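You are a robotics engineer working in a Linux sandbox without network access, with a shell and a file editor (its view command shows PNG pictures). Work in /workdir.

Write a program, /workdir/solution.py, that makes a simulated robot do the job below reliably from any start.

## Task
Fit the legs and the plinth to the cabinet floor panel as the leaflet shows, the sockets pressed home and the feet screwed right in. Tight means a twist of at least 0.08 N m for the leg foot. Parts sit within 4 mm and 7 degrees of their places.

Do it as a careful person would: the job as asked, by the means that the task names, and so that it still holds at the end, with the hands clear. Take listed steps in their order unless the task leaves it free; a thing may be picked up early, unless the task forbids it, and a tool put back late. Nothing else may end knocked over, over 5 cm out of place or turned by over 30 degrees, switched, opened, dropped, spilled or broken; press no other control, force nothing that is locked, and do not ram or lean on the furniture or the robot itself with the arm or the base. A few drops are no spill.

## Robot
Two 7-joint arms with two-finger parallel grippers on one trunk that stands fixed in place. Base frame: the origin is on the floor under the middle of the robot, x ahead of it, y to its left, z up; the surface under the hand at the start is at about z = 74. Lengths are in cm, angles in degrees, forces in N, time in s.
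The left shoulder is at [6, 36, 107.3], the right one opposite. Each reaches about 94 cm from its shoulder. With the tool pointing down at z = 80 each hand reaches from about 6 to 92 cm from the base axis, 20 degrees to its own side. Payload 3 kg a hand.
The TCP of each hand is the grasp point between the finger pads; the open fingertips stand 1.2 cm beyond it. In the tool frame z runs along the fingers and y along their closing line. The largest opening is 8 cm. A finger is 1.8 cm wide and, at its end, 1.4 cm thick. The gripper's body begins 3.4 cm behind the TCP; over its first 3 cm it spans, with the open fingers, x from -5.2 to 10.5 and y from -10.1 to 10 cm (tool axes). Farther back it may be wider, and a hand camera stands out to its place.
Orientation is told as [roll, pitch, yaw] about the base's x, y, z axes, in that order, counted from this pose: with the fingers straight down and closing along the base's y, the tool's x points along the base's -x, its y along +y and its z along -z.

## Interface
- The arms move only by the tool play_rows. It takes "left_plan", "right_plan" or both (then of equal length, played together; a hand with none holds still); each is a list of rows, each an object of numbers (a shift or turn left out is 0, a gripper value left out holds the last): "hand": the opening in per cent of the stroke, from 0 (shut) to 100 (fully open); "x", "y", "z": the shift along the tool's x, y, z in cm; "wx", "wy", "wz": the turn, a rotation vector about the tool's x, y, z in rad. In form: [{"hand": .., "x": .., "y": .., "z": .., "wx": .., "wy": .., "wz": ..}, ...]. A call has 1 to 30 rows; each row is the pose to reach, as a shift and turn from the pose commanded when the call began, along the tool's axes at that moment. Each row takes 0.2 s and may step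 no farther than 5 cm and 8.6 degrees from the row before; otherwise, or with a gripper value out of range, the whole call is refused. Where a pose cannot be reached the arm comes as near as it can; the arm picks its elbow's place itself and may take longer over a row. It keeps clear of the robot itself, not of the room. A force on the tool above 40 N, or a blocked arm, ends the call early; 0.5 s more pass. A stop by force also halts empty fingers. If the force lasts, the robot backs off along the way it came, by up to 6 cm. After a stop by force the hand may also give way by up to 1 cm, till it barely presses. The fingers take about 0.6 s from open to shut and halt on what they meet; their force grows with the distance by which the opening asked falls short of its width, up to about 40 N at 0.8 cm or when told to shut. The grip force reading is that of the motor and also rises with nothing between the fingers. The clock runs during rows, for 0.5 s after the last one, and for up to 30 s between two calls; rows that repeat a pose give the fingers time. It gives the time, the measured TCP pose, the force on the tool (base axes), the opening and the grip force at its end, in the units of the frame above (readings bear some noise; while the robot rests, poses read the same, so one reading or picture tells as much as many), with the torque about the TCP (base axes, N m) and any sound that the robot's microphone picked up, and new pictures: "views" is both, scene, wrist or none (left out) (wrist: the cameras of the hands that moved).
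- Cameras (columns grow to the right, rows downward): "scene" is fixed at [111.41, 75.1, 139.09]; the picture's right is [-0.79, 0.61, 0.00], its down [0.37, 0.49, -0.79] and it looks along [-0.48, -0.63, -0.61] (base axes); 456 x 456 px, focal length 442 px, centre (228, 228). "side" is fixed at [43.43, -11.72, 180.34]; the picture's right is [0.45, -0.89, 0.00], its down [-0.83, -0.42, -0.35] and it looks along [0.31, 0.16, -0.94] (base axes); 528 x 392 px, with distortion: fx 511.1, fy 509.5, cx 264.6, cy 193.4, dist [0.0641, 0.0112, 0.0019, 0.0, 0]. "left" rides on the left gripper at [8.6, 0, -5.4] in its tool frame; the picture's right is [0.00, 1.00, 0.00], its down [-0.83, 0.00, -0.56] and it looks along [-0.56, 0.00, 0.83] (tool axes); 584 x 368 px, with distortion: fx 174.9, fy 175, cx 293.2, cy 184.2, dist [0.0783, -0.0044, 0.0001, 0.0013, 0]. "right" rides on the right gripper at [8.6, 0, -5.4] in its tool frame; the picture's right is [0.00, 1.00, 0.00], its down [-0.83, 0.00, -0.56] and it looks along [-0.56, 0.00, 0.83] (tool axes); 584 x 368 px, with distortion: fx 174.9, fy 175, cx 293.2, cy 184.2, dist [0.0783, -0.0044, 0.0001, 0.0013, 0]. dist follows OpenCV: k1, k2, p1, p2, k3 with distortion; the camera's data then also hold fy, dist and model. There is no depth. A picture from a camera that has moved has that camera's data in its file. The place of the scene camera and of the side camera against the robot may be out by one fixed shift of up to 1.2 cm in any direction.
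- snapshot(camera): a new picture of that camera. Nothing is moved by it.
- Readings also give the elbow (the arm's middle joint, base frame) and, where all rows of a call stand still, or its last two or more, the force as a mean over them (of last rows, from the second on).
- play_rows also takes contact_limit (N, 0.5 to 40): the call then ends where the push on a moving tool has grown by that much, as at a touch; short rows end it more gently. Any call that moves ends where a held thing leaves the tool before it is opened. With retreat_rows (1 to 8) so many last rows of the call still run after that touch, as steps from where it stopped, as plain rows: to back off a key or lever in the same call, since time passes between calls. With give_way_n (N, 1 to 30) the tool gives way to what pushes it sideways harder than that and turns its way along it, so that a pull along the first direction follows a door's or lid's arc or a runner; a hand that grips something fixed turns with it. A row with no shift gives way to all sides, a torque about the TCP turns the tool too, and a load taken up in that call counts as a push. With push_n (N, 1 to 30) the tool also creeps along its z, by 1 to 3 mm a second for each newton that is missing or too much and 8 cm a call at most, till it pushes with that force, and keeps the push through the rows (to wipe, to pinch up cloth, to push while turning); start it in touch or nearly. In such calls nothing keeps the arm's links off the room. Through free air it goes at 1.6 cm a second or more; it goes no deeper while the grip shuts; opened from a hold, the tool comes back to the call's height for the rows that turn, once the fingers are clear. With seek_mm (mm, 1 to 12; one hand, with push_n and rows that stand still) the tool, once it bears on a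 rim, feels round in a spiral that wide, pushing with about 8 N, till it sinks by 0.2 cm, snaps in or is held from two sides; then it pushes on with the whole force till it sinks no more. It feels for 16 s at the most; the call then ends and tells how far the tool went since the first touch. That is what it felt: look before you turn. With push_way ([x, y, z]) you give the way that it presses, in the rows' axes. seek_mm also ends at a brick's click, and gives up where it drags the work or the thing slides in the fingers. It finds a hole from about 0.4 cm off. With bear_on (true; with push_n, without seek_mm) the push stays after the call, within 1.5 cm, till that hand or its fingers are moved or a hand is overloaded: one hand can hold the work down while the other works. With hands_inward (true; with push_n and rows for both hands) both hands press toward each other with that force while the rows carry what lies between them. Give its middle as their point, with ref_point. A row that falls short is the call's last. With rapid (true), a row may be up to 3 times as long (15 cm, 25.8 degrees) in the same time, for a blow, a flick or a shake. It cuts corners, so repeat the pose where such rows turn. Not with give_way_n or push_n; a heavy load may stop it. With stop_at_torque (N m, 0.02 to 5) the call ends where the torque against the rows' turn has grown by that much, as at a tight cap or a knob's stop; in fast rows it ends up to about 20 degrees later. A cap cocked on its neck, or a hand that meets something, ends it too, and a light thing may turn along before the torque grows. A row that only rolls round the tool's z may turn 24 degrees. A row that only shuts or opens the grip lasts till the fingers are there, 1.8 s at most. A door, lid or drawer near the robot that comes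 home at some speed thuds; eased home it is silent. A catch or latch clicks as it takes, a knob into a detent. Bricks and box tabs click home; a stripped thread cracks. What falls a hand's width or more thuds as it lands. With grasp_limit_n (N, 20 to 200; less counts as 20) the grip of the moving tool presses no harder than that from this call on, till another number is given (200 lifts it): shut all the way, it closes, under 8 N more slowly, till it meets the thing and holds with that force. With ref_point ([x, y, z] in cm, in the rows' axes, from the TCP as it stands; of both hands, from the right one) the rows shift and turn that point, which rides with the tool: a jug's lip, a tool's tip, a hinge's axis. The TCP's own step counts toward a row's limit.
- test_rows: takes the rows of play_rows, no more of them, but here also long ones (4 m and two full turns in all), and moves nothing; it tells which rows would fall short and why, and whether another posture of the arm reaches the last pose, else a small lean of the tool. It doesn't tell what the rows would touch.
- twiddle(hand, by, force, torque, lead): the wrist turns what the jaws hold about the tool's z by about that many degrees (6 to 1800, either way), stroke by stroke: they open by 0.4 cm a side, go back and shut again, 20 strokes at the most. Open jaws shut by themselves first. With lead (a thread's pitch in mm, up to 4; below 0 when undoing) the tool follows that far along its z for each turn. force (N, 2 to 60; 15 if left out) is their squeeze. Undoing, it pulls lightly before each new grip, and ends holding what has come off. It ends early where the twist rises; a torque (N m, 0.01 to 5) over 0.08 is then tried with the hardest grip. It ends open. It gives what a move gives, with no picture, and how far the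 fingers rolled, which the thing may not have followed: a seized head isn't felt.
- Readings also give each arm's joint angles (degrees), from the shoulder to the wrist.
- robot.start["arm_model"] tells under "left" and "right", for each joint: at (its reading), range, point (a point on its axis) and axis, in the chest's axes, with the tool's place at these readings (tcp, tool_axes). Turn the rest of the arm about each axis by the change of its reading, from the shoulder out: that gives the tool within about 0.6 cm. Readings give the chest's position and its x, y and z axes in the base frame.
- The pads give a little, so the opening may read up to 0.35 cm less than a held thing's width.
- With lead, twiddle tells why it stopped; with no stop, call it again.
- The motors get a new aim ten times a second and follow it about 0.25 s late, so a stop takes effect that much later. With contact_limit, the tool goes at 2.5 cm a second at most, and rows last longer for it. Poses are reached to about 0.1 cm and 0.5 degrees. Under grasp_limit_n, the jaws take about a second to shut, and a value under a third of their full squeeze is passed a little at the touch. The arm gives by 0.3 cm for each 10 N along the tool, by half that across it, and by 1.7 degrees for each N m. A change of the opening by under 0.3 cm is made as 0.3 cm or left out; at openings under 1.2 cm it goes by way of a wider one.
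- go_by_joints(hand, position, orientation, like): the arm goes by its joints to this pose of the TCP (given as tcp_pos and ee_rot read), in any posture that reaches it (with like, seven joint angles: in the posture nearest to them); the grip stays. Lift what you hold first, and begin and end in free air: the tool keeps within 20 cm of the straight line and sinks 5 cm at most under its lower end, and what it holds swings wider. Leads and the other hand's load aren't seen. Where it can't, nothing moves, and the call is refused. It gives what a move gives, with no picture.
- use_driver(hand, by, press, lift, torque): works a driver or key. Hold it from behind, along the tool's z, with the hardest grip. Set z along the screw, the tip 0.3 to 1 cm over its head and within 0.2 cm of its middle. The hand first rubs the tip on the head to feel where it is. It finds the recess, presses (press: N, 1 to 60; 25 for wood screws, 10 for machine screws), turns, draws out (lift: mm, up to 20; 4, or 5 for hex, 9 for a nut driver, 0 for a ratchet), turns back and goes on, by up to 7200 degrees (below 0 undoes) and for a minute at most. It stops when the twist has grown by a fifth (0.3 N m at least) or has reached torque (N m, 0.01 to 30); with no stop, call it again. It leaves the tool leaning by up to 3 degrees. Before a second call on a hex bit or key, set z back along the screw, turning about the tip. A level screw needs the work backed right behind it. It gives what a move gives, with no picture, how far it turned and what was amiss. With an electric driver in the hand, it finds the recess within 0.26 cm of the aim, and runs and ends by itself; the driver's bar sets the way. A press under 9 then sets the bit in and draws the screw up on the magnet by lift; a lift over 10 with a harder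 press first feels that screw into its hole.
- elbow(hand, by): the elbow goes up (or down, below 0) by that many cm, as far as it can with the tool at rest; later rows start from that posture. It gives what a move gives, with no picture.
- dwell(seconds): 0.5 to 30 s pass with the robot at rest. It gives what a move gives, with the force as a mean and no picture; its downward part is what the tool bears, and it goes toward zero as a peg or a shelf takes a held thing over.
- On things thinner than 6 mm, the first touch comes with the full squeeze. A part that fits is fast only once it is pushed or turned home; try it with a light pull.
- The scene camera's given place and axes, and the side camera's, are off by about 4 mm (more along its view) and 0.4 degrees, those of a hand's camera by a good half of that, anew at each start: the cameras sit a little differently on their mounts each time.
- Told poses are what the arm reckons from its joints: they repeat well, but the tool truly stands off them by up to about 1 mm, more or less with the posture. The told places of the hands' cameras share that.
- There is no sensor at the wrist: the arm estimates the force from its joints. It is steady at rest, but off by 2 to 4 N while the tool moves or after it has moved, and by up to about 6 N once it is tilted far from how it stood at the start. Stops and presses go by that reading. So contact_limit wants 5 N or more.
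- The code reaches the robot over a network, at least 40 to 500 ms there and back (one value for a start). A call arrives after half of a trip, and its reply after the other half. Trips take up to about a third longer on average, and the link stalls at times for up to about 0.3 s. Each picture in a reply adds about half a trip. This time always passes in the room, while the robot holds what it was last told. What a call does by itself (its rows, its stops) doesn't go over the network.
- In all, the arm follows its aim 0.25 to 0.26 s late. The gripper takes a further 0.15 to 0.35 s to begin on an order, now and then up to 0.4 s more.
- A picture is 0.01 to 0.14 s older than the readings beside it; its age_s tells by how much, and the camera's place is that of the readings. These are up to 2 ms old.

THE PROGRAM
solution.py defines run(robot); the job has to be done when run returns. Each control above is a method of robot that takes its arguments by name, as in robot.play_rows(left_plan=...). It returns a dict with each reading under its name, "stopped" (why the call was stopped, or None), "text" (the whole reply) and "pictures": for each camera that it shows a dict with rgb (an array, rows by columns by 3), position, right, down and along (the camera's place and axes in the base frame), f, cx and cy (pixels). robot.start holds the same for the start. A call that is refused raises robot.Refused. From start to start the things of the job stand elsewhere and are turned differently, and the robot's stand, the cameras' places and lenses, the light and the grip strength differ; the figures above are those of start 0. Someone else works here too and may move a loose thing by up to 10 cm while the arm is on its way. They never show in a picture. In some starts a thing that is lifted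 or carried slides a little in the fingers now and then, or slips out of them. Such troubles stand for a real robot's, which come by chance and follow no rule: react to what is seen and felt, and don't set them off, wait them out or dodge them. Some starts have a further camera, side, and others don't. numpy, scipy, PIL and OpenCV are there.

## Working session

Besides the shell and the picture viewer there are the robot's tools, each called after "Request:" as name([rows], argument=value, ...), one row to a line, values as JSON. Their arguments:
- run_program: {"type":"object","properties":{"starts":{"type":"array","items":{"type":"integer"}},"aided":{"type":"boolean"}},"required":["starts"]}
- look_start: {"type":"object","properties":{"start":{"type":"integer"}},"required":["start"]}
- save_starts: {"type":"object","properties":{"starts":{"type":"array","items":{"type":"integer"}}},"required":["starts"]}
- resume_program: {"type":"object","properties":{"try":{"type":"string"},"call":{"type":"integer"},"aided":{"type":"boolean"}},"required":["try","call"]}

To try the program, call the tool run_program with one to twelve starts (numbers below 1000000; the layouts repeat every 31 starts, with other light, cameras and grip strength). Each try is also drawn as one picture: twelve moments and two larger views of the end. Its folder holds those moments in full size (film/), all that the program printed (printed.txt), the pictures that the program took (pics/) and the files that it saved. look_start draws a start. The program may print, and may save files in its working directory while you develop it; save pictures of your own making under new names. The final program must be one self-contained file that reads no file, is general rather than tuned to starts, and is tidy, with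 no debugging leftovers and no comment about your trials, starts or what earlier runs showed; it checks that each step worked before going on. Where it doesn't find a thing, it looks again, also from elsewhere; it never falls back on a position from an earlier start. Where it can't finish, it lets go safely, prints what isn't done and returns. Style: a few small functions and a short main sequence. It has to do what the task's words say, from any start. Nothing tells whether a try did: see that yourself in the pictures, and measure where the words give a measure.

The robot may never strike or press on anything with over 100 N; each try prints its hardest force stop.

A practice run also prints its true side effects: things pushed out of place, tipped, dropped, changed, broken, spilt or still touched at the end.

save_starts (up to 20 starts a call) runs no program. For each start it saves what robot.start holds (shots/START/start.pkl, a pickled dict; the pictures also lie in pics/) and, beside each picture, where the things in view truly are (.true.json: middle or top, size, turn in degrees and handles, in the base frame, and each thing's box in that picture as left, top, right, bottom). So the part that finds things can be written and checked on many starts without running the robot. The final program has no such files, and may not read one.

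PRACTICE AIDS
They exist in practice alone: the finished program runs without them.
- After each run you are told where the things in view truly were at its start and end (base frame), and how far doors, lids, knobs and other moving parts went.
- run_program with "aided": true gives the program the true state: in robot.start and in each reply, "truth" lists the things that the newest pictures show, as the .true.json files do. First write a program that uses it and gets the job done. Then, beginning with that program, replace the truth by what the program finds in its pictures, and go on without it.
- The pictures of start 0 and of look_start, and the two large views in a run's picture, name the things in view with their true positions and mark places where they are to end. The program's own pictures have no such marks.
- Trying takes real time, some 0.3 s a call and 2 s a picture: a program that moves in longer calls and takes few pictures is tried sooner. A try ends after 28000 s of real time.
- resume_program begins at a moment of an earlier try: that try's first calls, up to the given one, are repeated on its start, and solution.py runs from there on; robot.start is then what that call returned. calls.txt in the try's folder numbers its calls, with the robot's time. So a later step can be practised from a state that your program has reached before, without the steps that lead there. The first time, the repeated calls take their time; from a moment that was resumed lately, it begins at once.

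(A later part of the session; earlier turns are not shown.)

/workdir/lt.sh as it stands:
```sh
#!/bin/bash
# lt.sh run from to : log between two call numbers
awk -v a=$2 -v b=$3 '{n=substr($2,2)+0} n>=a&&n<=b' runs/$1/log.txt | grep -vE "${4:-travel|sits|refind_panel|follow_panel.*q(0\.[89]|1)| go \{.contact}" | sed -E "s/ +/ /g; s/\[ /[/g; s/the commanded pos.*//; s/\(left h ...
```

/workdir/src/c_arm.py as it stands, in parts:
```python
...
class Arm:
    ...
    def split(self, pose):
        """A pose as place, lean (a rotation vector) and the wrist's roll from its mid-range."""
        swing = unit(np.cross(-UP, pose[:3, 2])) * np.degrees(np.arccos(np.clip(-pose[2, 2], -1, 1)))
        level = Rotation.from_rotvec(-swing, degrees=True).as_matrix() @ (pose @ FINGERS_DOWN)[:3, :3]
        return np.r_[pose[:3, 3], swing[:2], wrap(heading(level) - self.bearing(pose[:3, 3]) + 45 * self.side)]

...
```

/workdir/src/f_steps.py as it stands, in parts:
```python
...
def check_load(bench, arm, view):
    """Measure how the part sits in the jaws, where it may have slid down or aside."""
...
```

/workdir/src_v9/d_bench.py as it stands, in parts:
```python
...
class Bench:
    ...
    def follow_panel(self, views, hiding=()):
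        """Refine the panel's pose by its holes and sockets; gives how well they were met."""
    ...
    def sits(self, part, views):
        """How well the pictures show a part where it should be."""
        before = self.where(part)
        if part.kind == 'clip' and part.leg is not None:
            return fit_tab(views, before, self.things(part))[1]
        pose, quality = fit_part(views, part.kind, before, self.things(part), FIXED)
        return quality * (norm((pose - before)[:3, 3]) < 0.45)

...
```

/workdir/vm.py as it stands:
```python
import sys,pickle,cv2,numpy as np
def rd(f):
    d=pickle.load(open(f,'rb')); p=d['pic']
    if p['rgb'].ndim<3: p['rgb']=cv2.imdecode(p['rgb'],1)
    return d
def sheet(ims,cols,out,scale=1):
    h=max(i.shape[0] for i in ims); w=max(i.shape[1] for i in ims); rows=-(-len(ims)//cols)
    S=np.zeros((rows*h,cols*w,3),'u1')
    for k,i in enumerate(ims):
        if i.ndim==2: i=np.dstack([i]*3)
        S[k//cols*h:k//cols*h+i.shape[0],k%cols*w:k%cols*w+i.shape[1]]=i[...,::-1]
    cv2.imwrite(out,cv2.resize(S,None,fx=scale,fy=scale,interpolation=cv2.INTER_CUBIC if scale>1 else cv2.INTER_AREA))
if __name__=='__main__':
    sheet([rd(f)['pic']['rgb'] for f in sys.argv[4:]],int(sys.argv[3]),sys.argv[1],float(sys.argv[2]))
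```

View /workdir/o.png

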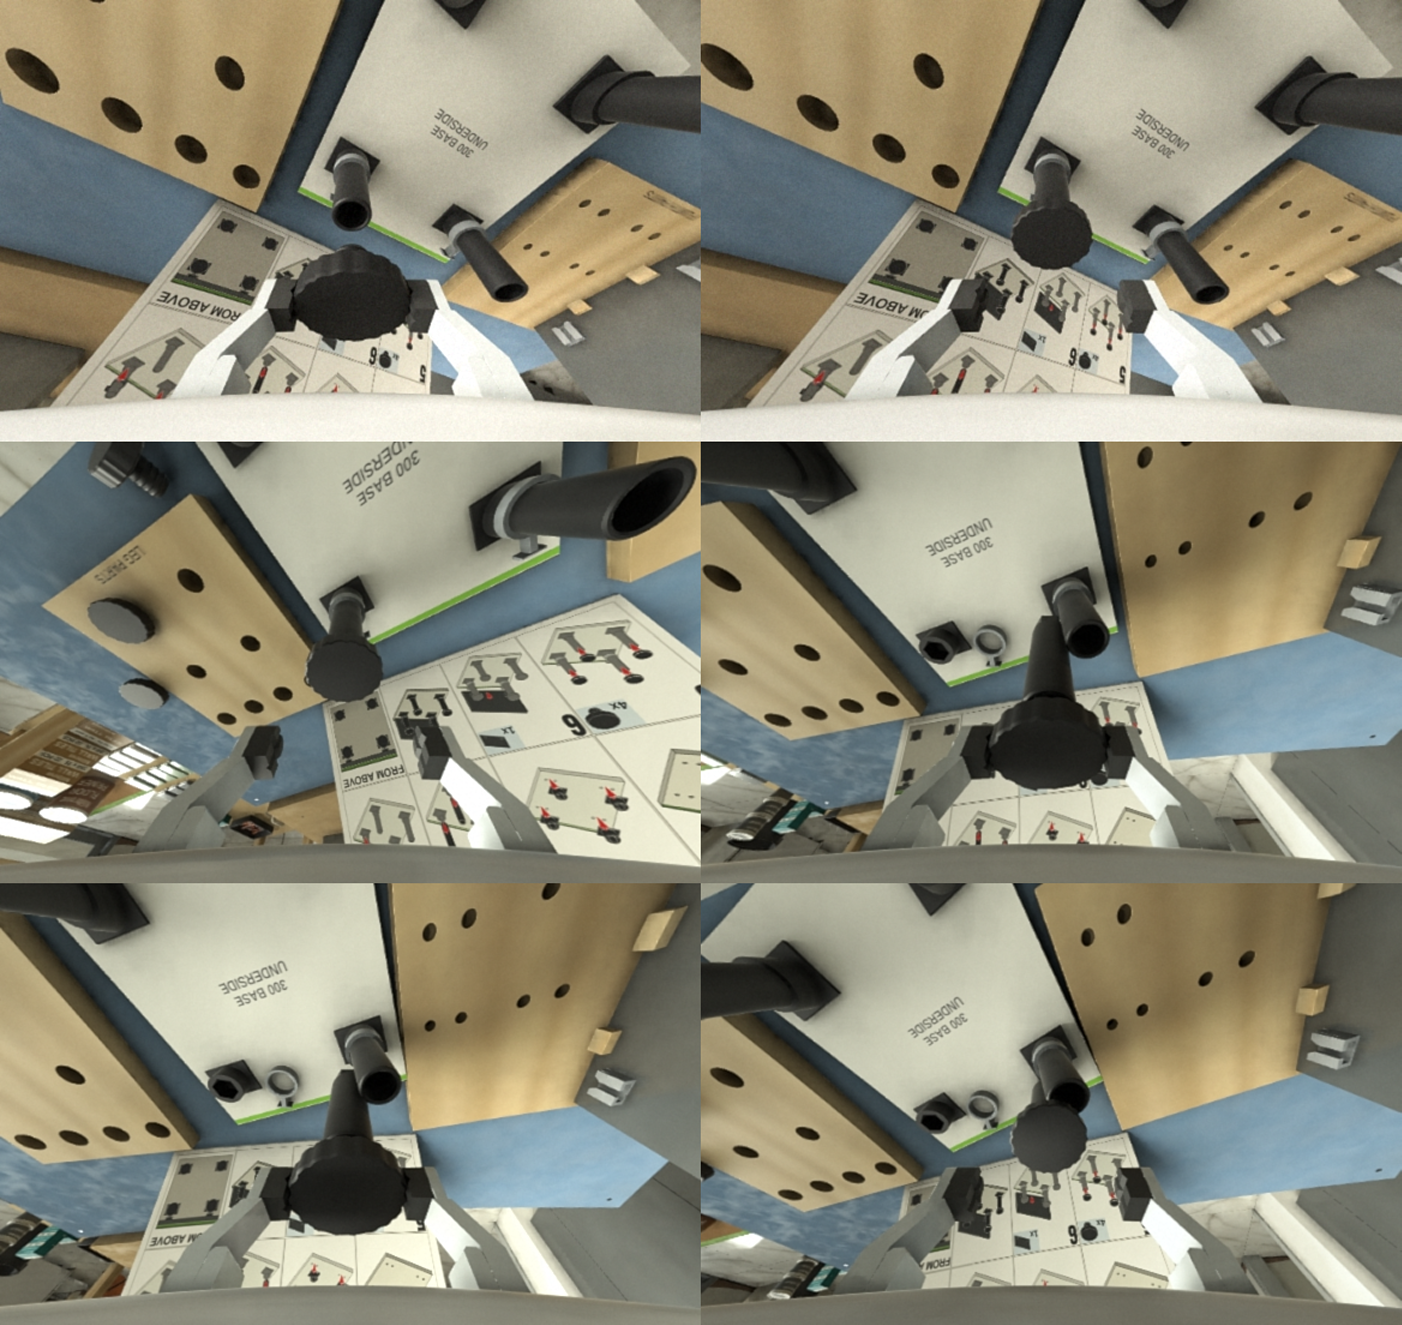

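```bash
cd /workdir; ls runs/042_start503/pics/*.png | xargs -n1 basename | tr '\n' ' '; ./lt.sh 044_start503 262 300 'travel' 150 | head -30
```

```text
000_left.png 000_right.png 000_scene.png 000_side.png 005_left.png 008_left.png 010_left.png 013_left.png 015_left.png 022_right.png 024_right.png 027_right.png 029_right.png 036_left.png 038_left.png 041_left.png 043_left.png 050_right.png 052_right.png 055_right.png 057_right.png 065_left.png 067_left.png 074_left.png 084_left.png 089_right.png 092_right.png 101_right.png 104_right.png 110_left.png 112_left.png 119_left.png 128_left.png 130_left.png 133_left.png 139_left.png 149_left.png 152_left.png 154_left.png 162_left.png 172_left.png 176_right.png 179_right.png 181_right.png 187_right.png 189_right.png 207_right.png 212_left.png 219_left.png 221_left.png 230_left.png 234_right.png 236_right.png 239_right.png 245_right.png 247_right.png 261_right.png 263_right.png 266_right.png 268_right.png 274_right.png 276_right.png 285_right.png 287_right.png 289_right.png 291_right.png 298_right.png 300_right.png 312_right.png 318_left.png 320_left.png 326_left.png 328_left.png 331_left.png 334_left.png 336_left.png 338_left.png 340_left.png 342_left.png 348_right.png 350_right.png 352_right.png 354_right.png 361_left.png 363_left.png 365_left.png 367_left.png 369_left.png 372_left.png 378_left.png 385_left.png 388_left.png 390_left.png 397_left.png 407_left.png 409_left.png 411_left.png 414_left.png 416_left.png 419_left.png 421_left.png 423_left.png 425_left.png 434_left.png 436_left.png 438_left.png 440_left.png 442_left.png 444_left.png 451_left.png 459_left.png 463_right.png 465_right.png 471_right.png 479_right.png 482_right.png 484_right.png 490_right.png 497_right.png 500_right.png 503_right.png 509_right.png 516_right.png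 520_left.png 529_left.png 533_right.png 541_right.png 543_right.png 552_right.png 558_left.png 566_left.png 568_left.png 570_left.png 577_left.png 579_left.png 588_left.png 590_left.png 592_left.png #262 sink h0.48 off[0.03 0.02]
#263 press {p12} [57.51, 0.45, 85.11] F [-0.2, 1.6, 12.0] w 3.19 
#265 grip {} [57.48, 0.41, 85.06] F [0.7, 2.3, -0.3] w 4.59 
#267 follow_panel v65 q0.85 err[-0.03 0.09 -0. ] yaw-0.6 lean0.0/0
#267 sits v65 tube 3 q0.91 err[-0.02 0.09 -0. ] yaw-2.6 lean0.0/0
#267 inspect True tube 3 tube[57.5 0.4 82. ]y-28t0 socket[57.5 0.4 76.6]y-90t0
#267 next_move clip [80.68 30.92 76.4 ] -> leg 1 left tilt 0 cost 0.6
#272 sight v66 moved 0.07 err[0.1 0.04 0. ] yaw-0.5 lean0.0/0
#274 sight v67 moved 0.03 err[0.11 0.07 0. ] yaw-0.0 lean0.0/0
#277 grip {} [81.65, 30.95, 77.81] F [-0.1, 0.6, 2.0] w 5.77 
#280 check_load v68 clip q0.74 w5.77 err[0.12 0.14 0.1 ] yaw0.3 lean0.3/1
#280 follow_panel v68 q0.85 err[0.07 0.04 -0. ] yaw-0.6 lean0.0/0
#283 sink h10.50 off[0. 0.05]
#284 sink h7.84 off[0.04 0.08]
#285 grip {} [75.64, 0.49, 85.01] F [-0.2, 0.8, 2.2] w 7.16 
#287 follow_panel v69 q0.88 err[0.08 0.02 -0. ] yaw-0.6 lean0.0/0
#287 sits v69 clip 1 q0.95 err[0.04 0.03 -0. ] yaw-1.6 lean0.0/0
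#287 inspect True clip 1 tube[74.7 0.2 82. ]y-30t0 clip[75.6 0.2 79.1]y-89t0 socket[74.7 0.2 76.6]y90t0
#287 next_move clip [81.59 39.87 76.4 ] -> leg 0 left tilt 8 cost 2.5
#290 sight v70 moved 0.03 err[0.08 -0.03 0. ] yaw0.3 lean0.0/0
#292 sight v71 moved 0.01 err[0.07 -0.04 -0. ] yaw-0.0 lean0.0/0
#295 grip {} [82.48, 39.72, 77.95] F [-0.1, 1.0, 2.3] w 5.77 
#298 check_load v72 clip q0.77 w5.77 err[0.03 -0.02 -0.07] yaw0.1 lean0.0/1
#298 follow_panel v72 q0.84 err[-0. 0.02 -0. ] yaw-0.6 lean0.0/0
```

```bash
cd /workdir; python3 - <<'E'
from vm import sheet
import cv2,glob
S=[int(l.split()[0]) for l in open('runs/042_start503/calls.txt') if 'snapshot' in l]
P=sorted(glob.glob('runs/042_start503/pics/*.png'))[4:]
print(len(S),len(P)); M=dict(zip(S,P))
fs=[M[n] for n in (261,273,278,280,286,288)]
print(fs)
sheet([cv2.imread(f)[...,::-1] for f in fs],2,'o1.png',1.1)
E
```

```text
134 134
['runs/042_start503/pics/300_right.png', 'runs/042_start503/pics/312_right.png', 'runs/042_start503/pics/318_left.png', 'runs/042_start503/pics/320_left.png', 'runs/042_start503/pics/326_left.png', 'runs/042_start503/pics/328_left.png']
```

View /workdir/o1.png

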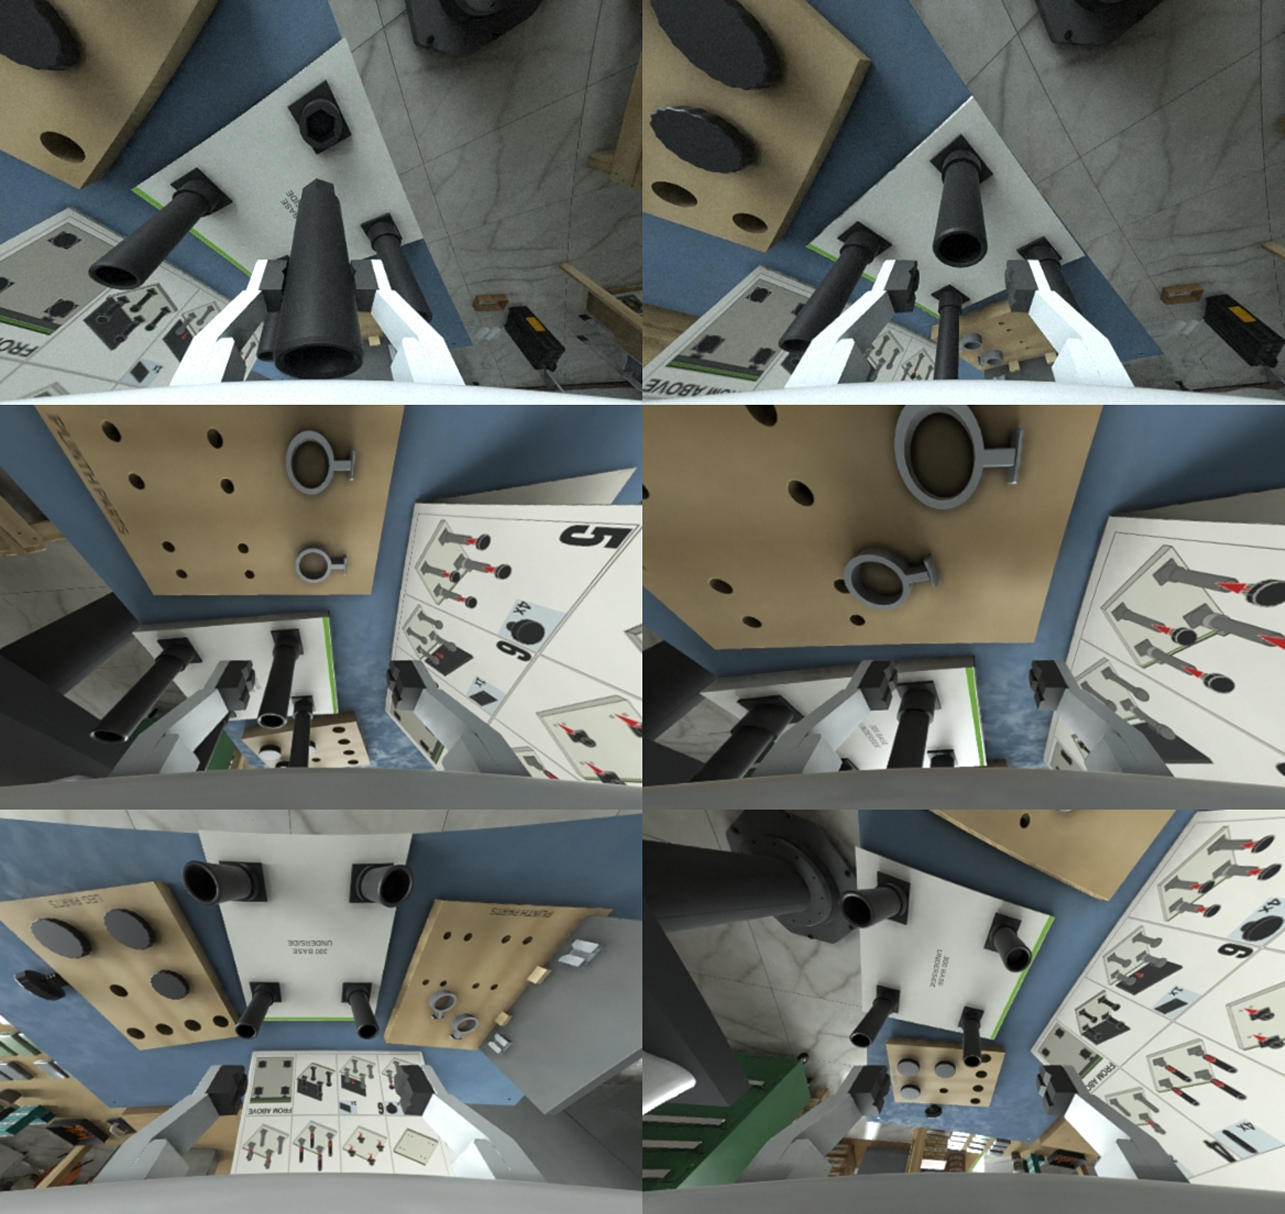

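Request:
run_program(starts=[510,511,512,513,514,515], aided=true)

```text
start 510: the program ran to its end; ended at 1309 s after 514 calls; force stops 0; side effects: none; picture: runs/045_start510/film.png
truly, at the start (base frame, cm): cabinet floor panel middle [69.4, 8.0, 74.9], turned -93.0 degrees; leg tube middle [84.9, -11.5, 80.2], turned -91.0 degrees; leg tube middle [84.8, -17.5, 80.2], turned -91.0 degrees; leg tube middle [84.7, -23.5, 80.2], turned -91.0 degrees; leg tube middle [84.6, -29.5, 80.2], turned -91.0 degrees; plinth clip middle [82.6, 39.1, 77.1], turned -92.0 degrees; plinth clip middle [82.3, 30.1, 77.1], turned -92.0 degrees; plinth middle [75.4, 46.4, 83.6], turned -2.0 degrees; leg socket middle [65.7, 39.6, 77.1], turned -92.0 degrees; leg foot middle [66.3, -15.2, 76.1], turned -91.0 degrees; leg socket middle [65.5, 30.6, 77.1], turned -92.0 degrees; leg foot middle [66.2, -25.2, 76.1], turned -91.0 degrees; leg socket middle [73.7, 39.4, 77.1], turned -92.0 degrees; leg foot middle [75.3, -15.4, 76.1], turned -91.0 degrees; leg socket middle [73.5, 30.4, 77.1], turned -92.0 degrees; leg foot middle [75.6, -34.0, 75.8], turned -176.0 degrees
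truly, at the end (base frame, cm): cabinet floor panel middle [67.1, 8.7, 74.9], turned -93.0 degrees; leg tube middle [56.9, 0.5, 82.0], turned -96.0 degrees; leg tube middle [57.9, 18.1, 82.0], turned -95.0 degrees; leg tube middle [74.1, -0.5, 82.0], turned -154.0 degrees; leg tube middle [75.1, 17.1, 82.0], turned -95.0 degrees; plinth clip middle [75.9, 17.0, 79.1], turned -93.0 degrees; plinth clip middle [74.9, -0.5, 79.1], turned -93.0 degrees; plinth middle [78.9, 8.1, 83.0], turned -93.0 degrees; leg socket middle [75.1, 17.1, 76.6], turned -93.0 degrees; leg foot middle [75.1, 17.1, 87.4], turned -63.0 degrees; leg socket middle [56.9, 0.5, 76.6], turned -93.0 degrees; leg foot middle [57.9, 18.1, 87.4], turned -67.0 degrees; leg socket middle [74.1, -0.5, 76.6], turned 87.0 degrees; leg foot middle [74.1, -0.5, 87.4], turned -81.0 degrees; leg socket middle [57.9, 18.1, 76.6], turned -93.0 degrees; leg foot middle [57.0, 0.5, 87.4], turned 128.0 degrees
The legs and the plinth are fitted.

start 511: the program ran to its end; ended at 1280 s after 464 calls; force stops 0; side effects: none; picture: runs/045_start511/film.png
truly, at the start (base frame, cm): cabinet floor panel middle [74.0, 8.0, 74.9], turned -90.0 degrees; leg tube middle [83.0, -11.5, 80.2], turned -90.0 degrees; leg tube middle [83.0, -17.5, 80.2], turned -90.0 degrees; leg tube middle [83.0, -23.5, 80.2], turned -90.0 degrees; leg tube middle [83.0, -29.5, 80.2], turned -90.0 degrees; plinth clip middle [80.6, 38.0, 77.1], turned -88.0 degrees; plinth clip middle [80.9, 29.0, 77.1], turned -88.0 degrees; plinth middle [73.0, 44.9, 83.6], turned 2.0 degrees; leg socket middle [63.7, 37.5, 77.1], turned -88.0 degrees; leg foot middle [64.5, -15.5, 76.1], turned -90.0 degrees; leg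 socket middle [64.0, 28.5, 77.1], turned -88.0 degrees; leg foot middle [69.3, -34.1, 75.8], turned 131.0 degrees; leg socket middle [71.7, 37.8, 77.1], turned -88.0 degrees; leg foot middle [73.5, -15.5, 76.1], turned -90.0 degrees; leg socket middle [72.0, 28.8, 77.1], turned -88.0 degrees; leg foot middle [73.5, -25.5, 76.1], turned -90.0 degrees
truly, at the end (base frame, cm): cabinet floor panel middle [67.8, 8.7, 74.9], turned -89.0 degrees; leg tube middle [58.2, -0.3, 82.0], turned -32.0 degrees; leg tube middle [58.0, 17.4, 82.0], turned -91.0 degrees; leg tube middle [75.2, 17.6, 82.0], turned -91.0 degrees; leg tube middle [75.4, -0.1, 82.0], turned -92.0 degrees; plinth clip middle [76.0, 17.6, 79.1], turned -89.0 degrees; plinth clip middle [76.2, 0.0, 79.1], turned -89.0 degrees; plinth middle [79.5, 8.9, 83.0], turned -89.0 degrees; leg socket middle [75.2, 17.6, 76.5], turned -89.0 degrees; leg foot middle [75.1, 17.6, 87.4], turned -58.0 degrees; leg socket middle [58.2, -0.3, 76.6], turned -89.0 degrees; leg foot middle [58.2, -0.3, 87.4], turned 55.0 degrees; leg socket middle [75.4, 0.0, 76.6], turned 91.0 degrees; leg foot middle [75.4, -0.1, 87.4], turned -77.0 degrees; leg socket middle [58.0, 17.4, 76.6], turned -89.0 degrees; leg foot middle [58.0, 17.4, 87.4], turned -47.0 degrees
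The legs and the plinth are fitted.

start 512: the program ran to its end; ended at 1187 s after 474 calls; force stops 0; side effects: none; picture: runs/045_start512/film.png
truly, at the start (base frame, cm): cabinet floor panel middle [74.0, 13.0, 74.9], turned -90.0 degrees; leg tube middle [83.2, -5.9, 80.2], turned -89.0 degrees; leg tube middle [83.3, -11.9, 80.2], turned -89.0 degrees; leg tube middle [83.4, -17.9, 80.2], turned -89.0 degrees; leg tube middle [83.6, -23.8, 80.2], turned -89.0 degrees; plinth clip middle [81.1, 42.2, 77.1], turned -96.0 degrees; plinth clip middle [80.1, 33.3, 77.1], turned -96.0 degrees; plinth middle [74.5, 50.1, 83.6], turned -6.0 degrees; leg socket middle [64.3, 44.1, 77.1], turned -96.0 degrees; leg foot middle [64.8, -10.3, 76.1], turned -89.0 degrees; leg socket middle [63.3, 35.2, 77.1], turned -96.0 degrees; leg foot middle [63.7, -29.8, 75.8], turned 170.0 degrees; leg socket middle [72.3, 43.2, 77.1], turned -96.0 degrees; leg foot middle [73.8, -10.1, 76.1], turned -89.0 degrees; leg socket middle [71.3, 34.3, 77.1], turned -96.0 degrees; leg foot middle [74.0, -20.1, 76.1], turned -89.0 degrees
truly, at the end (base frame, cm): cabinet floor panel middle [68.7, 13.4, 74.9], turned -89.0 degrees; leg tube middle [59.1, 4.5, 82.0], turned -32.0 degrees; leg tube middle [76.3, 4.7, 82.0], turned -90.0 degrees; leg tube middle [58.9, 22.1, 82.0], turned -32.0 degrees; leg tube middle [76.1, 22.3, 82.0], turned -90.0 degrees; plinth clip middle [76.9, 22.2, 79.1], turned -91.0 degrees; plinth clip middle [77.1, 4.7, 79.1], turned -90.0 degrees; plinth middle [80.5, 13.4, 83.0], turned -90.0 degrees; leg socket middle [76.1, 22.3, 76.5], turned -89.0 degrees; leg foot middle [76.1, 22.3, 87.4], turned -57.0 degrees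; leg socket middle [59.1, 4.5, 76.6], turned -89.0 degrees; leg foot middle [59.1, 4.5, 87.4], turned 108.0 degrees; leg socket middle [76.3, 4.7, 76.5], turned 91.0 degrees; leg foot middle [58.9, 22.0, 87.4], turned -74.0 degrees; leg socket middle [58.9, 22.1, 76.6], turned -89.0 degrees; leg foot middle [76.3, 4.7, 87.4], turned -69.0 degrees
The legs and the plinth are fitted.

start 513: the program ran to its end; ended at 1327 s after 503 calls; force stops 0; side effects: none; picture: runs/045_start513/film.png
truly, at the start (base frame, cm): cabinet floor panel middle [71.2, 8.1, 74.9], turned -88.0 degrees; leg tube middle [85.6, -13.1, 80.2], turned -94.0 degrees; leg tube middle [85.2, -19.0, 80.2], turned -94.0 degrees; leg tube middle [84.8, -25.0, 80.2], turned -94.0 degrees; leg tube middle [84.4, -31.0, 80.2], turned -94.0 degrees; plinth clip middle [81.8, 40.3, 77.1], turned -82.0 degrees; plinth clip middle [83.0, 31.4, 77.1], turned -82.0 degrees; plinth middle [73.5, 46.3, 83.6], turned 8.0 degrees; leg socket middle [65.1, 38.0, 77.1], turned -82.0 degrees; leg foot middle [66.8, -15.9, 76.1], turned -94.0 degrees; leg socket middle [66.3, 29.1, 77.1], turned -82.0 degrees; leg foot middle [64.8, -33.7, 75.8], turned 8.0 degrees; leg socket middle [73.0, 39.1, 77.1], turned -82.0 degrees; leg foot middle [75.8, -16.4, 76.1], turned -94.0 degrees; leg socket middle [74.2, 30.2, 77.1], turned -82.0 degrees; leg foot middle [75.2, -26.4, 76.1], turned -94.0 degrees
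truly, at the end (base frame, cm): cabinet floor panel middle [67.4, 8.2, 74.9], turned -88.0 degrees; leg tube middle [58.0, -0.8, 82.0], turned -91.0 degrees; leg tube middle [57.5, 16.8, 82.0], turned -90.0 degrees; leg tube middle [75.1, -0.4, 82.0], turned -88.0 degrees; leg tube middle [74.6, 17.2, 82.0], turned -88.0 degrees; plinth clip middle [75.5, 17.2, 79.1], turned -89.0 degrees; plinth clip middle [75.9, -0.3, 79.1], turned -88.0 degrees; plinth middle [79.1, 8.5, 83.0], turned -88.0 degrees; leg socket middle [74.7, 17.2, 76.6], turned -88.0 degrees; leg foot middle [74.6, 17.2, 87.4], turned -73.0 degrees; leg socket middle [58.0, -0.8, 76.6], turned -88.0 degrees; leg foot middle [58.0, -0.8, 87.4], turned 38.0 degrees; leg socket middle [75.2, -0.4, 76.6], turned 92.0 degrees; leg foot middle [75.1, -0.4, 87.4], turned -77.0 degrees; leg socket middle [57.5, 16.8, 76.6], turned -88.0 degrees; leg foot middle [57.5, 16.8, 87.4], turned -62.0 degrees
The legs and the plinth are fitted.

start 514: the program ran to its end; ended at 1404 s after 525 calls; force stops 1, the hardest at 40 N; side effects: none; picture: runs/045_start514/film.png
truly, at the start (base frame, cm): cabinet floor panel middle [71.3, 7.1, 74.9], turned -87.0 degrees; leg tube middle [81.9, -11.7, 80.2], turned -89.0 degrees; leg tube middle [82.1, -17.7, 80.2], turned -89.0 degrees; leg tube middle [82.2, -23.7, 80.2], turned -89.0 degrees; leg tube middle [82.3, -29.7, 80.2], turned -89.0 degrees; plinth clip middle [84.3, 40.9, 77.1], turned -89.0 degrees; plinth clip middle [84.6, 31.9, 77.1], turned -88.0 degrees; plinth middle [76.8, 47.8, 83.6], turned 2.0 degrees; leg socket middle [67.4, 40.5, 77.1], turned -88.0 degrees; leg foot middle [63.5, -16.0, 76.1], turned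 -89.0 degrees; leg socket middle [67.7, 31.5, 77.1], turned -88.0 degrees; leg foot middle [69.5, -33.8, 75.8], turned 18.0 degrees; leg socket middle [75.4, 40.7, 77.1], turned -88.0 degrees; leg foot middle [72.5, -15.9, 76.1], turned -89.0 degrees; leg socket middle [75.7, 31.7, 77.1], turned -88.0 degrees; leg foot middle [72.7, -25.9, 76.1], turned -89.0 degrees
truly, at the end (base frame, cm): cabinet floor panel middle [67.2, 7.3, 74.9], turned -86.0 degrees; leg tube middle [58.1, -2.1, 82.0], turned -88.0 degrees; leg tube middle [74.1, 16.6, 82.0], turned -87.0 degrees; leg tube middle [57.0, 15.5, 82.0], turned -27.0 degrees; leg tube middle [75.2, -1.0, 82.0], turned -27.0 degrees; plinth clip middle [74.9, 16.7, 79.1], turned -86.0 degrees; plinth clip middle [76.1, -0.9, 79.1], turned -86.0 degrees; plinth middle [78.9, 8.1, 83.0], turned -86.0 degrees; leg socket middle [75.3, -1.0, 76.5], turned 94.0 degrees; leg foot middle [74.1, 16.6, 87.4], turned -43.0 degrees; leg socket middle [58.1, -2.1, 76.6], turned -86.0 degrees; leg foot middle [58.1, -2.1, 87.4], turned -44.0 degrees; leg socket middle [74.2, 16.6, 76.5], turned 94.0 degrees; leg foot middle [75.2, -1.0, 87.4], turned -72.0 degrees; leg socket middle [57.0, 15.5, 76.6], turned -86.0 degrees; leg foot middle [57.0, 15.5, 87.4], turned -54.0 degrees
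Trouble: the left hand did not get there: stopped in row 5 (left hand): the held thing left the tool.
The legs and the plinth are fitted.

start 515: the program ran to its end; ended at 1230 s after 484 calls; force stops 0; side effects: none; picture: runs/045_start515/film.png
truly, at the start (base frame, cm): cabinet floor panel middle [74.0, 9.2, 74.9], turned -101.0 degrees; leg tube middle [83.2, -11.3, 80.2], turned -86.0 degrees; leg tube middle [83.6, -17.3, 80.2], turned -86.0 degrees; leg tube middle [84.1, -23.2, 80.2], turned -86.0 degrees; leg tube middle [84.5, -29.2, 80.2], turned -86.0 degrees; plinth clip middle [82.2, 42.1, 77.1], turned -100.0 degrees; plinth clip middle [80.7, 33.2, 77.1], turned -100.0 degrees; plinth middle [76.2, 50.4, 83.6], turned -10.0 degrees; leg socket middle [65.6, 45.0, 77.1], turned -100.0 degrees; leg foot middle [65.0, -16.6, 76.1], turned -86.0 degrees; leg socket middle [64.1, 36.2, 77.1], turned -100.0 degrees; leg foot middle [65.8, -26.6, 76.1], turned -86.0 degrees; leg socket middle [73.5, 43.6, 77.1], turned -100.0 degrees; leg foot middle [74.0, -16.0, 76.1], turned -86.0 degrees; leg socket middle [72.0, 34.8, 77.1], turned -100.0 degrees; leg foot middle [74.6, -35.7, 75.8], turned -138.0 degrees
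truly, at the end (base frame, cm): cabinet floor panel middle [67.6, 9.7, 74.9], turned -100.0 degrees; leg tube middle [59.5, 20.0, 82.0], turned -102.0 degrees; leg tube middle [56.6, 2.6, 82.0], turned -42.0 degrees; leg tube middle [73.6, -0.3, 82.0], turned -102.0 degrees; leg tube middle [76.5, 17.1, 82.0], turned 19.0 degrees; plinth clip middle [77.3, 16.9, 79.1], turned -101.0 degrees; plinth clip middle [74.4, -0.5, 79.1], turned -101.0 degrees; plinth middle [79.4, 7.7, 83.0], turned -100.0 degrees; leg socket middle [76.5, 17.1, 76.5], turned -100.0 degrees; leg foot middle [76.5, 17.1, 87.4], turned -52.0 degrees; leg socket middle [56.6, 2.6, 76.6], turned -100.0 degrees; leg foot middle [59.5, 20.0, 87.4], turned -53.0 degrees; leg socket middle [73.6, -0.2, 76.6], turned 80.0 degrees; leg foot middle [73.6, -0.3, 87.4], turned -84.0 degrees; leg socket middle [59.5, 20.0, 76.6], turned -100.0 degrees; leg foot middle [56.6, 2.6, 87.4], turned -13.0 degrees
The legs and the plinth are fitted.
```

```bash
cd /workdir; cat > nm.sh <<'E'
#!/bin/bash
# nm.sh batch : near misses
for r in runs/$1*; do grep -E "UPSET|CRASH|check_load.*q0\.[0-4]|sits.*q0\.[0-4]|follow_panel.*q0\.[0-5]|poking|feel_way|turning_move|above 40|inspect False" $r/log.txt | sed -E 's/ +/ /g; s/^[0-9]+s //' | cut -c1-130 | sed "s/^/${r:14} /"; done
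E
chmod +x nm.sh; ./nm.sh 045; ./lu.sh 045_start514
```

```text
512 #392 sits v97 foot 3 q0.28 err[ 0. -0.03 -0. ] yaw-0.0 lean0.0/0
513 #301 feel_way h12.17
514 #112 UPSET the left hand did not get there: stopped in row 5 (left hand): the held thing left the tool must_go <- pick <- fit_part
514 #396 check_load v102 foot q0.45 w5.24 err[-0.23 -0.15 0.06] yaw-0.0 lean0.5/1
514 #449 check_load v114 foot q0.33 w5.24 err[-0.02 -0.15 -0.07] yaw-0.0 lean0.3/5
515 #317 poking_move left -8.3 lean 24 slack 1.9 roll 128 at [81.12 19.55 79.92]
515 #395 check_load v100 foot q0.48 w5.27 err[-0.12 0.06 0.14] yaw-0.0 lean0.3/1
#83 slide_panel [-3.75 0. 0.]
#112 ! the left hand  row 5 (left hand): the held thing left the tool must_go
#158 search v47 m0 
```

Request:
run_program(starts=[516,517,518,519,520,521], aided=true)

```text
start 516: the program ran to its end; ended at 1389 s after 499 calls; force stops 0; side effects: none; picture: runs/046_start516/film.png
truly, at the start (base frame, cm): cabinet floor panel middle [72.5, 10.4, 74.9], turned -84.0 degrees; leg tube middle [83.2, -11.4, 80.2], turned -89.0 degrees; leg tube middle [83.4, -17.4, 80.2], turned -89.0 degrees; leg tube middle [83.5, -23.4, 80.2], turned -89.0 degrees; leg tube middle [83.6, -29.4, 80.2], turned -89.0 degrees; plinth clip middle [81.9, 43.0, 77.1], turned -87.0 degrees; plinth clip middle [82.4, 34.0, 77.1], turned -87.0 degrees; plinth middle [74.2, 49.7, 83.6], turned 3.0 degrees; leg socket middle [65.1, 42.2, 77.1], turned -87.0 degrees; leg foot middle [64.8, -15.8, 76.1], turned -89.0 degrees; leg socket middle [65.5, 33.2, 77.1], turned -87.0 degrees; leg foot middle [75.2, -34.3, 75.8], turned -155.0 degrees; leg socket middle [73.1, 42.6, 77.1], turned -87.0 degrees; leg foot middle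 [73.8, -15.6, 76.1], turned -89.0 degrees; leg socket middle [73.5, 33.6, 77.1], turned -87.0 degrees; leg foot middle [74.0, -25.6, 76.1], turned -89.0 degrees
truly, at the end (base frame, cm): cabinet floor panel middle [68.0, 10.6, 74.9], turned -84.0 degrees; leg tube middle [59.3, 0.8, 82.0], turned -86.0 degrees; leg tube middle [57.4, 18.3, 82.0], turned -86.0 degrees; leg tube middle [74.4, 20.2, 82.0], turned -84.0 degrees; leg tube middle [76.4, 2.7, 82.0], turned -86.0 degrees; plinth clip middle [75.2, 20.3, 79.1], turned -84.0 degrees; plinth clip middle [77.3, 2.8, 79.1], turned -85.0 degrees; plinth middle [79.8, 11.8, 83.0], turned -83.0 degrees; leg socket middle [74.5, 20.2, 76.5], turned -84.0 degrees; leg foot middle [74.4, 20.2, 87.4], turned -51.0 degrees; leg socket middle [59.3, 0.8, 76.6], turned -84.0 degrees; leg foot middle [59.3, 0.8, 87.4], turned 136.0 degrees; leg socket middle [76.4, 2.7, 76.5], turned 96.0 degrees; leg foot middle [76.4, 2.7, 87.4], turned -86.0 degrees; leg socket middle [57.4, 18.3, 76.6], turned -84.0 degrees; leg foot middle [57.4, 18.3, 87.4], turned -83.0 degrees
Trouble: a clip is not where it was.
The legs and the plinth are fitted.

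start 517: the program ran to its end; ended at 1317 s after 489 calls; force stops 0; side effects: none; picture: runs/046_start517/film.png
truly, at the start (base frame, cm): cabinet floor panel middle [72.4, 9.3, 74.9], turned -95.0 degrees; leg tube middle [80.5, -11.9, 80.2], turned -81.0 degrees; leg tube middle [81.5, -17.8, 80.2], turned -81.0 degrees; leg tube middle [82.4, -23.7, 80.2], turned -81.0 degrees; leg tube middle [83.4, -29.7, 80.2], turned -81.0 degrees; plinth clip middle [82.5, 42.2, 77.1], turned -92.0 degrees; plinth clip middle [82.2, 33.2, 77.1], turned -92.0 degrees; plinth middle [75.4, 49.6, 83.6], turned -2.0 degrees; leg socket middle [65.6, 42.8, 77.1], turned -92.0 degrees; leg foot middle [62.9, -18.8, 76.1], turned -81.0 degrees; leg socket middle [65.3, 33.8, 77.1], turned -92.0 degrees; leg foot middle [64.5, -28.6, 76.1], turned -81.0 degrees; leg socket middle [73.6, 42.6, 77.1], turned -92.0 degrees; leg foot middle [71.8, -17.3, 76.1], turned -81.0 degrees; leg socket middle [73.3, 33.6, 77.1], turned -92.0 degrees; leg foot middle [73.3, -27.2, 76.1], turned -81.0 degrees
truly, at the end (base frame, cm): cabinet floor panel middle [66.9, 10.4, 74.9], turned -93.0 degrees; leg tube middle [74.8, 18.9, 82.0], turned -93.0 degrees; leg tube middle [57.7, 19.7, 82.0], turned -95.0 degrees; leg tube middle [56.8, 2.1, 82.0], turned -35.0 degrees; leg tube middle [74.0, 1.3, 82.0], turned -35.0 degrees; plinth clip middle [75.8, 18.9, 79.1], turned -90.0 degrees; plinth clip middle [74.9, 1.3, 79.1], turned -91.0 degrees; plinth middle [78.8, 9.9, 83.0], turned -93.0 degrees; leg socket middle [74.9, 18.8, 76.6], turned -93.0 degrees; leg foot middle [74.8, 18.9, 87.4], turned -52.0 degrees; leg socket middle [56.8, 2.1, 76.6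], turned -93.0 degrees; leg foot middle [57.7, 19.8, 87.4], turned -44.0 degrees; leg socket middle [74.0, 1.3, 76.6], turned 87.0 degrees; leg foot middle [74.0, 1.3, 87.4], turned -73.0 degrees; leg socket middle [57.7, 19.7, 76.6], turned -93.0 degrees; leg foot middle [56.8, 2.1, 87.4], turned -56.0 degrees
The legs and the plinth are fitted.

start 518: the program ran to its end; ended at 1184 s after 453 calls; force stops 0; side effects: none; picture: runs/046_start518/film.png
truly, at the start (base frame, cm): cabinet floor panel middle [72.7, 11.9, 74.9], turned -90.0 degrees; leg tube middle [82.2, -11.5, 80.2], turned -81.0 degrees; leg tube middle [83.1, -17.4, 80.2], turned -81.0 degrees; leg tube middle [84.0, -23.3, 80.2], turned -81.0 degrees; leg tube middle [85.0, -29.2, 80.2], turned -81.0 degrees; plinth clip middle [76.7, 42.2, 77.1], turned -89.0 degrees; plinth clip middle [76.8, 33.2, 77.1], turned -89.0 degrees; plinth middle [69.2, 49.2, 83.6], turned 1.0 degrees; leg socket middle [59.8, 42.0, 77.1], turned -89.0 degrees; leg foot middle [64.5, -18.2, 76.1], turned -81.0 degrees; leg socket middle [59.9, 33.0, 77.1], turned -89.0 degrees; leg foot middle [66.1, -28.1, 76.1], turned -81.0 degrees; leg socket middle [67.8, 42.1, 77.1], turned -89.0 degrees; leg foot middle [73.4, -16.9, 76.1], turned -81.0 degrees; leg socket middle [67.9, 33.1, 77.1], turned -89.0 degrees; leg foot middle [75.0, -26.7, 76.1], turned -81.0 degrees
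truly, at the end (base frame, cm): cabinet floor panel middle [68.4, 12.6, 74.9], turned -89.0 degrees; leg tube middle [58.8, 3.6, 82.0], turned -91.0 degrees; leg tube middle [58.6, 21.2, 82.0], turned -92.0 degrees; leg tube middle [75.8, 21.4, 82.0], turned 29.0 degrees; leg tube middle [76.0, 3.8, 82.0], turned -92.0 degrees; plinth clip middle [76.7, 21.4, 79.1], turned -88.0 degrees; plinth clip middle [76.9, 3.9, 79.1], turned -89.0 degrees; plinth middle [80.3, 12.7, 83.0], turned -89.0 degrees; leg socket middle [75.8, 21.4, 76.5], turned -89.0 degrees; leg foot middle [75.8, 21.4, 87.4], turned -52.0 degrees; leg socket middle [58.8, 3.6, 76.6], turned -89.0 degrees; leg foot middle [58.8, 3.6, 87.4], turned -54.0 degrees; leg socket middle [76.0, 3.8, 76.5], turned 91.0 degrees; leg foot middle [76.0, 3.8, 87.4], turned -66.0 degrees; leg socket middle [58.6, 21.2, 76.6], turned -89.0 degrees; leg foot middle [58.5, 21.2, 87.4], turned -40.0 degrees
The legs and the plinth are fitted.

start 519: the program ran to its end; ended at 1473 s after 500 calls; force stops 0; side effects: none; picture: runs/046_start519/film.png
truly, at the start (base frame, cm): cabinet floor panel middle [73.8, 8.2, 74.9], turned -90.0 degrees; leg tube middle [84.3, -13.7, 80.2], turned -96.0 degrees; leg tube middle [83.6, -19.7, 80.2], turned -96.0 degrees; leg tube middle [83.0, -25.6, 80.2], turned -96.0 degrees; leg tube middle [82.3, -31.6, 80.2], turned -96.0 degrees; plinth clip middle [81.2, 37.6, 77.1], turned -98.0 degrees; plinth clip middle [79.9, 28.7, 77.1], turned -98.0 degrees; plinth middle [74.9, 45.7, 83.6], turned -8.0 degrees; leg socket middle [64.5, 40.0, 77.1], turned -98.0 degrees; leg foot middle [65.5, -15.6, 76.1], turned -96.0 degrees; leg socket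 middle [63.2, 31.1, 77.1], turned -98.0 degrees; leg foot middle [64.2, -35.1, 75.8], turned -58.0 degrees; leg socket middle [72.4, 38.9, 77.1], turned -98.0 degrees; leg foot middle [74.4, -16.6, 76.1], turned -96.0 degrees; leg socket middle [71.1, 30.0, 77.1], turned -98.0 degrees; leg foot middle [73.3, -26.5, 76.1], turned -96.0 degrees
truly, at the end (base frame, cm): cabinet floor panel middle [67.8, 8.5, 74.9], turned -89.0 degrees; leg tube middle [58.2, -0.4, 82.0], turned -92.0 degrees; leg tube middle [58.0, 17.2, 82.0], turned -91.0 degrees; leg tube middle [75.2, 17.4, 82.0], turned -89.0 degrees; leg tube middle [75.4, -0.2, 82.0], turned -89.0 degrees; plinth clip middle [76.0, 17.4, 79.1], turned -91.0 degrees; plinth clip middle [76.2, -0.2, 79.1], turned -90.0 degrees; plinth middle [79.6, 8.6, 83.0], turned -90.0 degrees; leg socket middle [75.2, 17.4, 76.5], turned -89.0 degrees; leg foot middle [75.2, 17.4, 87.4], turned -68.0 degrees; leg socket middle [58.2, -0.4, 76.6], turned -89.0 degrees; leg foot middle [58.2, -0.4, 87.4], turned -111.0 degrees; leg socket middle [75.4, -0.2, 76.5], turned -89.0 degrees; leg foot middle [75.4, -0.2, 87.4], turned -82.0 degrees; leg socket middle [58.0, 17.2, 76.5], turned -89.0 degrees; leg foot middle [58.0, 17.2, 87.4], turned -41.0 degrees
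The legs and the plinth are fitted.

start 520: the program ran to its end; ended at 1201 s after 486 calls; force stops 0; side effects: none; picture: runs/046_start520/film.png
truly, at the start (base frame, cm): cabinet floor panel middle [72.7, 14.1, 74.9], turned -88.0 degrees; leg tube middle [82.7, -6.1, 80.2], turned -89.0 degrees; leg tube middle [82.8, -12.1, 80.2], turned -89.0 degrees; leg tube middle [82.8, -18.1, 80.2], turned -89.0 degrees; leg tube middle [82.9, -24.1, 80.2], turned -89.0 degrees; plinth clip middle [81.8, 45.3, 77.1], turned -106.0 degrees; plinth clip middle [79.4, 36.7, 77.1], turned -106.0 degrees; plinth middle [76.6, 54.1, 83.6], turned -16.0 degrees; leg socket middle [65.5, 49.9, 77.1], turned -106.0 degrees; leg foot middle [64.2, -10.3, 76.1], turned -89.0 degrees; leg socket middle [63.1, 41.2, 77.1], turned -106.0 degrees; leg foot middle [64.4, -20.3, 76.1], turned -89.0 degrees; leg socket middle [73.2, 47.7, 77.1], turned -106.0 degrees; leg foot middle [73.2, -10.2, 76.1], turned -89.0 degrees; leg socket middle [70.8, 39.1, 77.1], turned -106.0 degrees; leg foot middle [75.7, -29.5, 75.7], turned 54.0 degrees
truly, at the end (base frame, cm): cabinet floor panel middle [69.2, 14.5, 74.9], turned -87.0 degrees; leg tube middle [59.9, 5.2, 82.0], turned -30.0 degrees; leg tube middle [59.1, 22.8, 82.0], turned -90.0 degrees; leg tube middle [76.3, 23.6, 82.0], turned -89.0 degrees; leg tube middle [77.1, 6.0, 82.0], turned -89.0 degrees; plinth clip middle [77.2, 23.7, 79.1], turned -86.0 degrees; plinth clip middle [78.0, 6.1, 79.1], turned -86.0 degrees; plinth middle [81.2, 15.0, 83.0], turned -88.0 degrees; leg socket middle [76.3, 23.6, 76.5], turned -87.0 degrees; leg foot middle [76.3, 23.6, 87.4], turned -69.0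 degrees; leg socket middle [59.9, 5.2, 76.6], turned -87.0 degrees; leg foot middle [77.1, 6.0, 87.4], turned -71.0 degrees; leg socket middle [77.1, 6.0, 76.6], turned 93.0 degrees; leg foot middle [59.1, 22.8, 87.4], turned -60.0 degrees; leg socket middle [59.1, 22.8, 76.6], turned -87.0 degrees; leg foot middle [60.0, 5.2, 87.4], turned 9.0 degrees
The legs and the plinth are fitted.

start 521: the program ran to its end; ended at 1302 s after 456 calls; force stops 0; side effects: none; picture: runs/046_start521/film.png
truly, at the start (base frame, cm): cabinet floor panel middle [69.4, 17.5, 74.9], turned -90.0 degrees; leg tube middle [85.6, -2.1, 80.2], turned -91.0 degrees; leg tube middle [85.5, -8.1, 80.2], turned -91.0 degrees; leg tube middle [85.4, -14.1, 80.2], turned -91.0 degrees; leg tube middle [85.3, -20.1, 80.2], turned -91.0 degrees; plinth clip middle [76.9, 50.2, 77.1], turned -88.0 degrees; plinth clip middle [77.2, 41.2, 77.1], turned -88.0 degrees; plinth middle [69.2, 57.0, 83.6], turned 2.0 degrees; leg socket middle [60.0, 49.5, 77.1], turned -88.0 degrees; leg foot middle [67.1, -5.7, 76.1], turned -91.0 degrees; leg socket middle [60.4, 40.5, 77.1], turned -88.0 degrees; leg foot middle [66.9, -15.7, 76.1], turned -91.0 degrees; leg socket middle [68.0, 49.8, 77.1], turned -88.0 degrees; leg foot middle [76.1, -5.9, 76.1], turned -91.0 degrees; leg socket middle [68.4, 40.8, 77.1], turned -88.0 degrees; leg foot middle [75.9, -15.9, 76.1], turned -91.0 degrees
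truly, at the end (base frame, cm): cabinet floor panel middle [68.6, 17.7, 74.9], turned -91.0 degrees; leg tube middle [58.7, 9.1, 82.0], turned -94.0 degrees; leg tube middle [59.1, 26.7, 82.0], turned -94.0 degrees; leg tube middle [75.9, 8.7, 82.0], turned -93.0 degrees; leg tube middle [76.3, 26.2, 82.0], turned -93.0 degrees; plinth clip middle [77.2, 26.2, 79.1], turned -90.0 degrees; plinth clip middle [76.8, 8.7, 79.1], turned -91.0 degrees; plinth middle [80.5, 17.3, 83.0], turned -91.0 degrees; leg socket middle [76.3, 26.3, 76.6], turned -91.0 degrees; leg foot middle [76.3, 26.2, 87.4], turned -75.0 degrees; leg socket middle [59.1, 26.7, 76.6], turned -91.0 degrees; leg foot middle [75.9, 8.7, 87.4], turned -82.0 degrees; leg socket middle [75.9, 8.7, 76.6], turned 89.0 degrees; leg foot middle [58.7, 9.1, 87.4], turned -81.0 degrees; leg socket middle [58.7, 9.1, 76.6], turned -91.0 degrees; leg foot middle [59.1, 26.7, 87.4], turned -74.0 degrees
The legs and the plinth are fitted.
```

```bash
cd /workdir; ./nm.sh 046; ./lu.sh 046_start516
```

```text
516 #262 UPSET a clip is not where it was sight
517 #92 follow_panel v28 q0.55 err[ 0.04 -0.02 0. ] yaw-0.5 lean0.0/0
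517 #138 feel_way h0.14
517 #321 poking_move left 5.9 lean 30 slack 1.0 roll -29 at [78.77 15.49 79.79]
519 #413 sits v97 foot 3 q0.44 err[-0.16 -0.04 -0.01] yaw-0.0 lean0.0/0
#81 slide_panel [-4. 0. 0.]
#262 ! a clip is not where it was sight
#306 search v83 m0 clip[75.9 37. 77.1]
```

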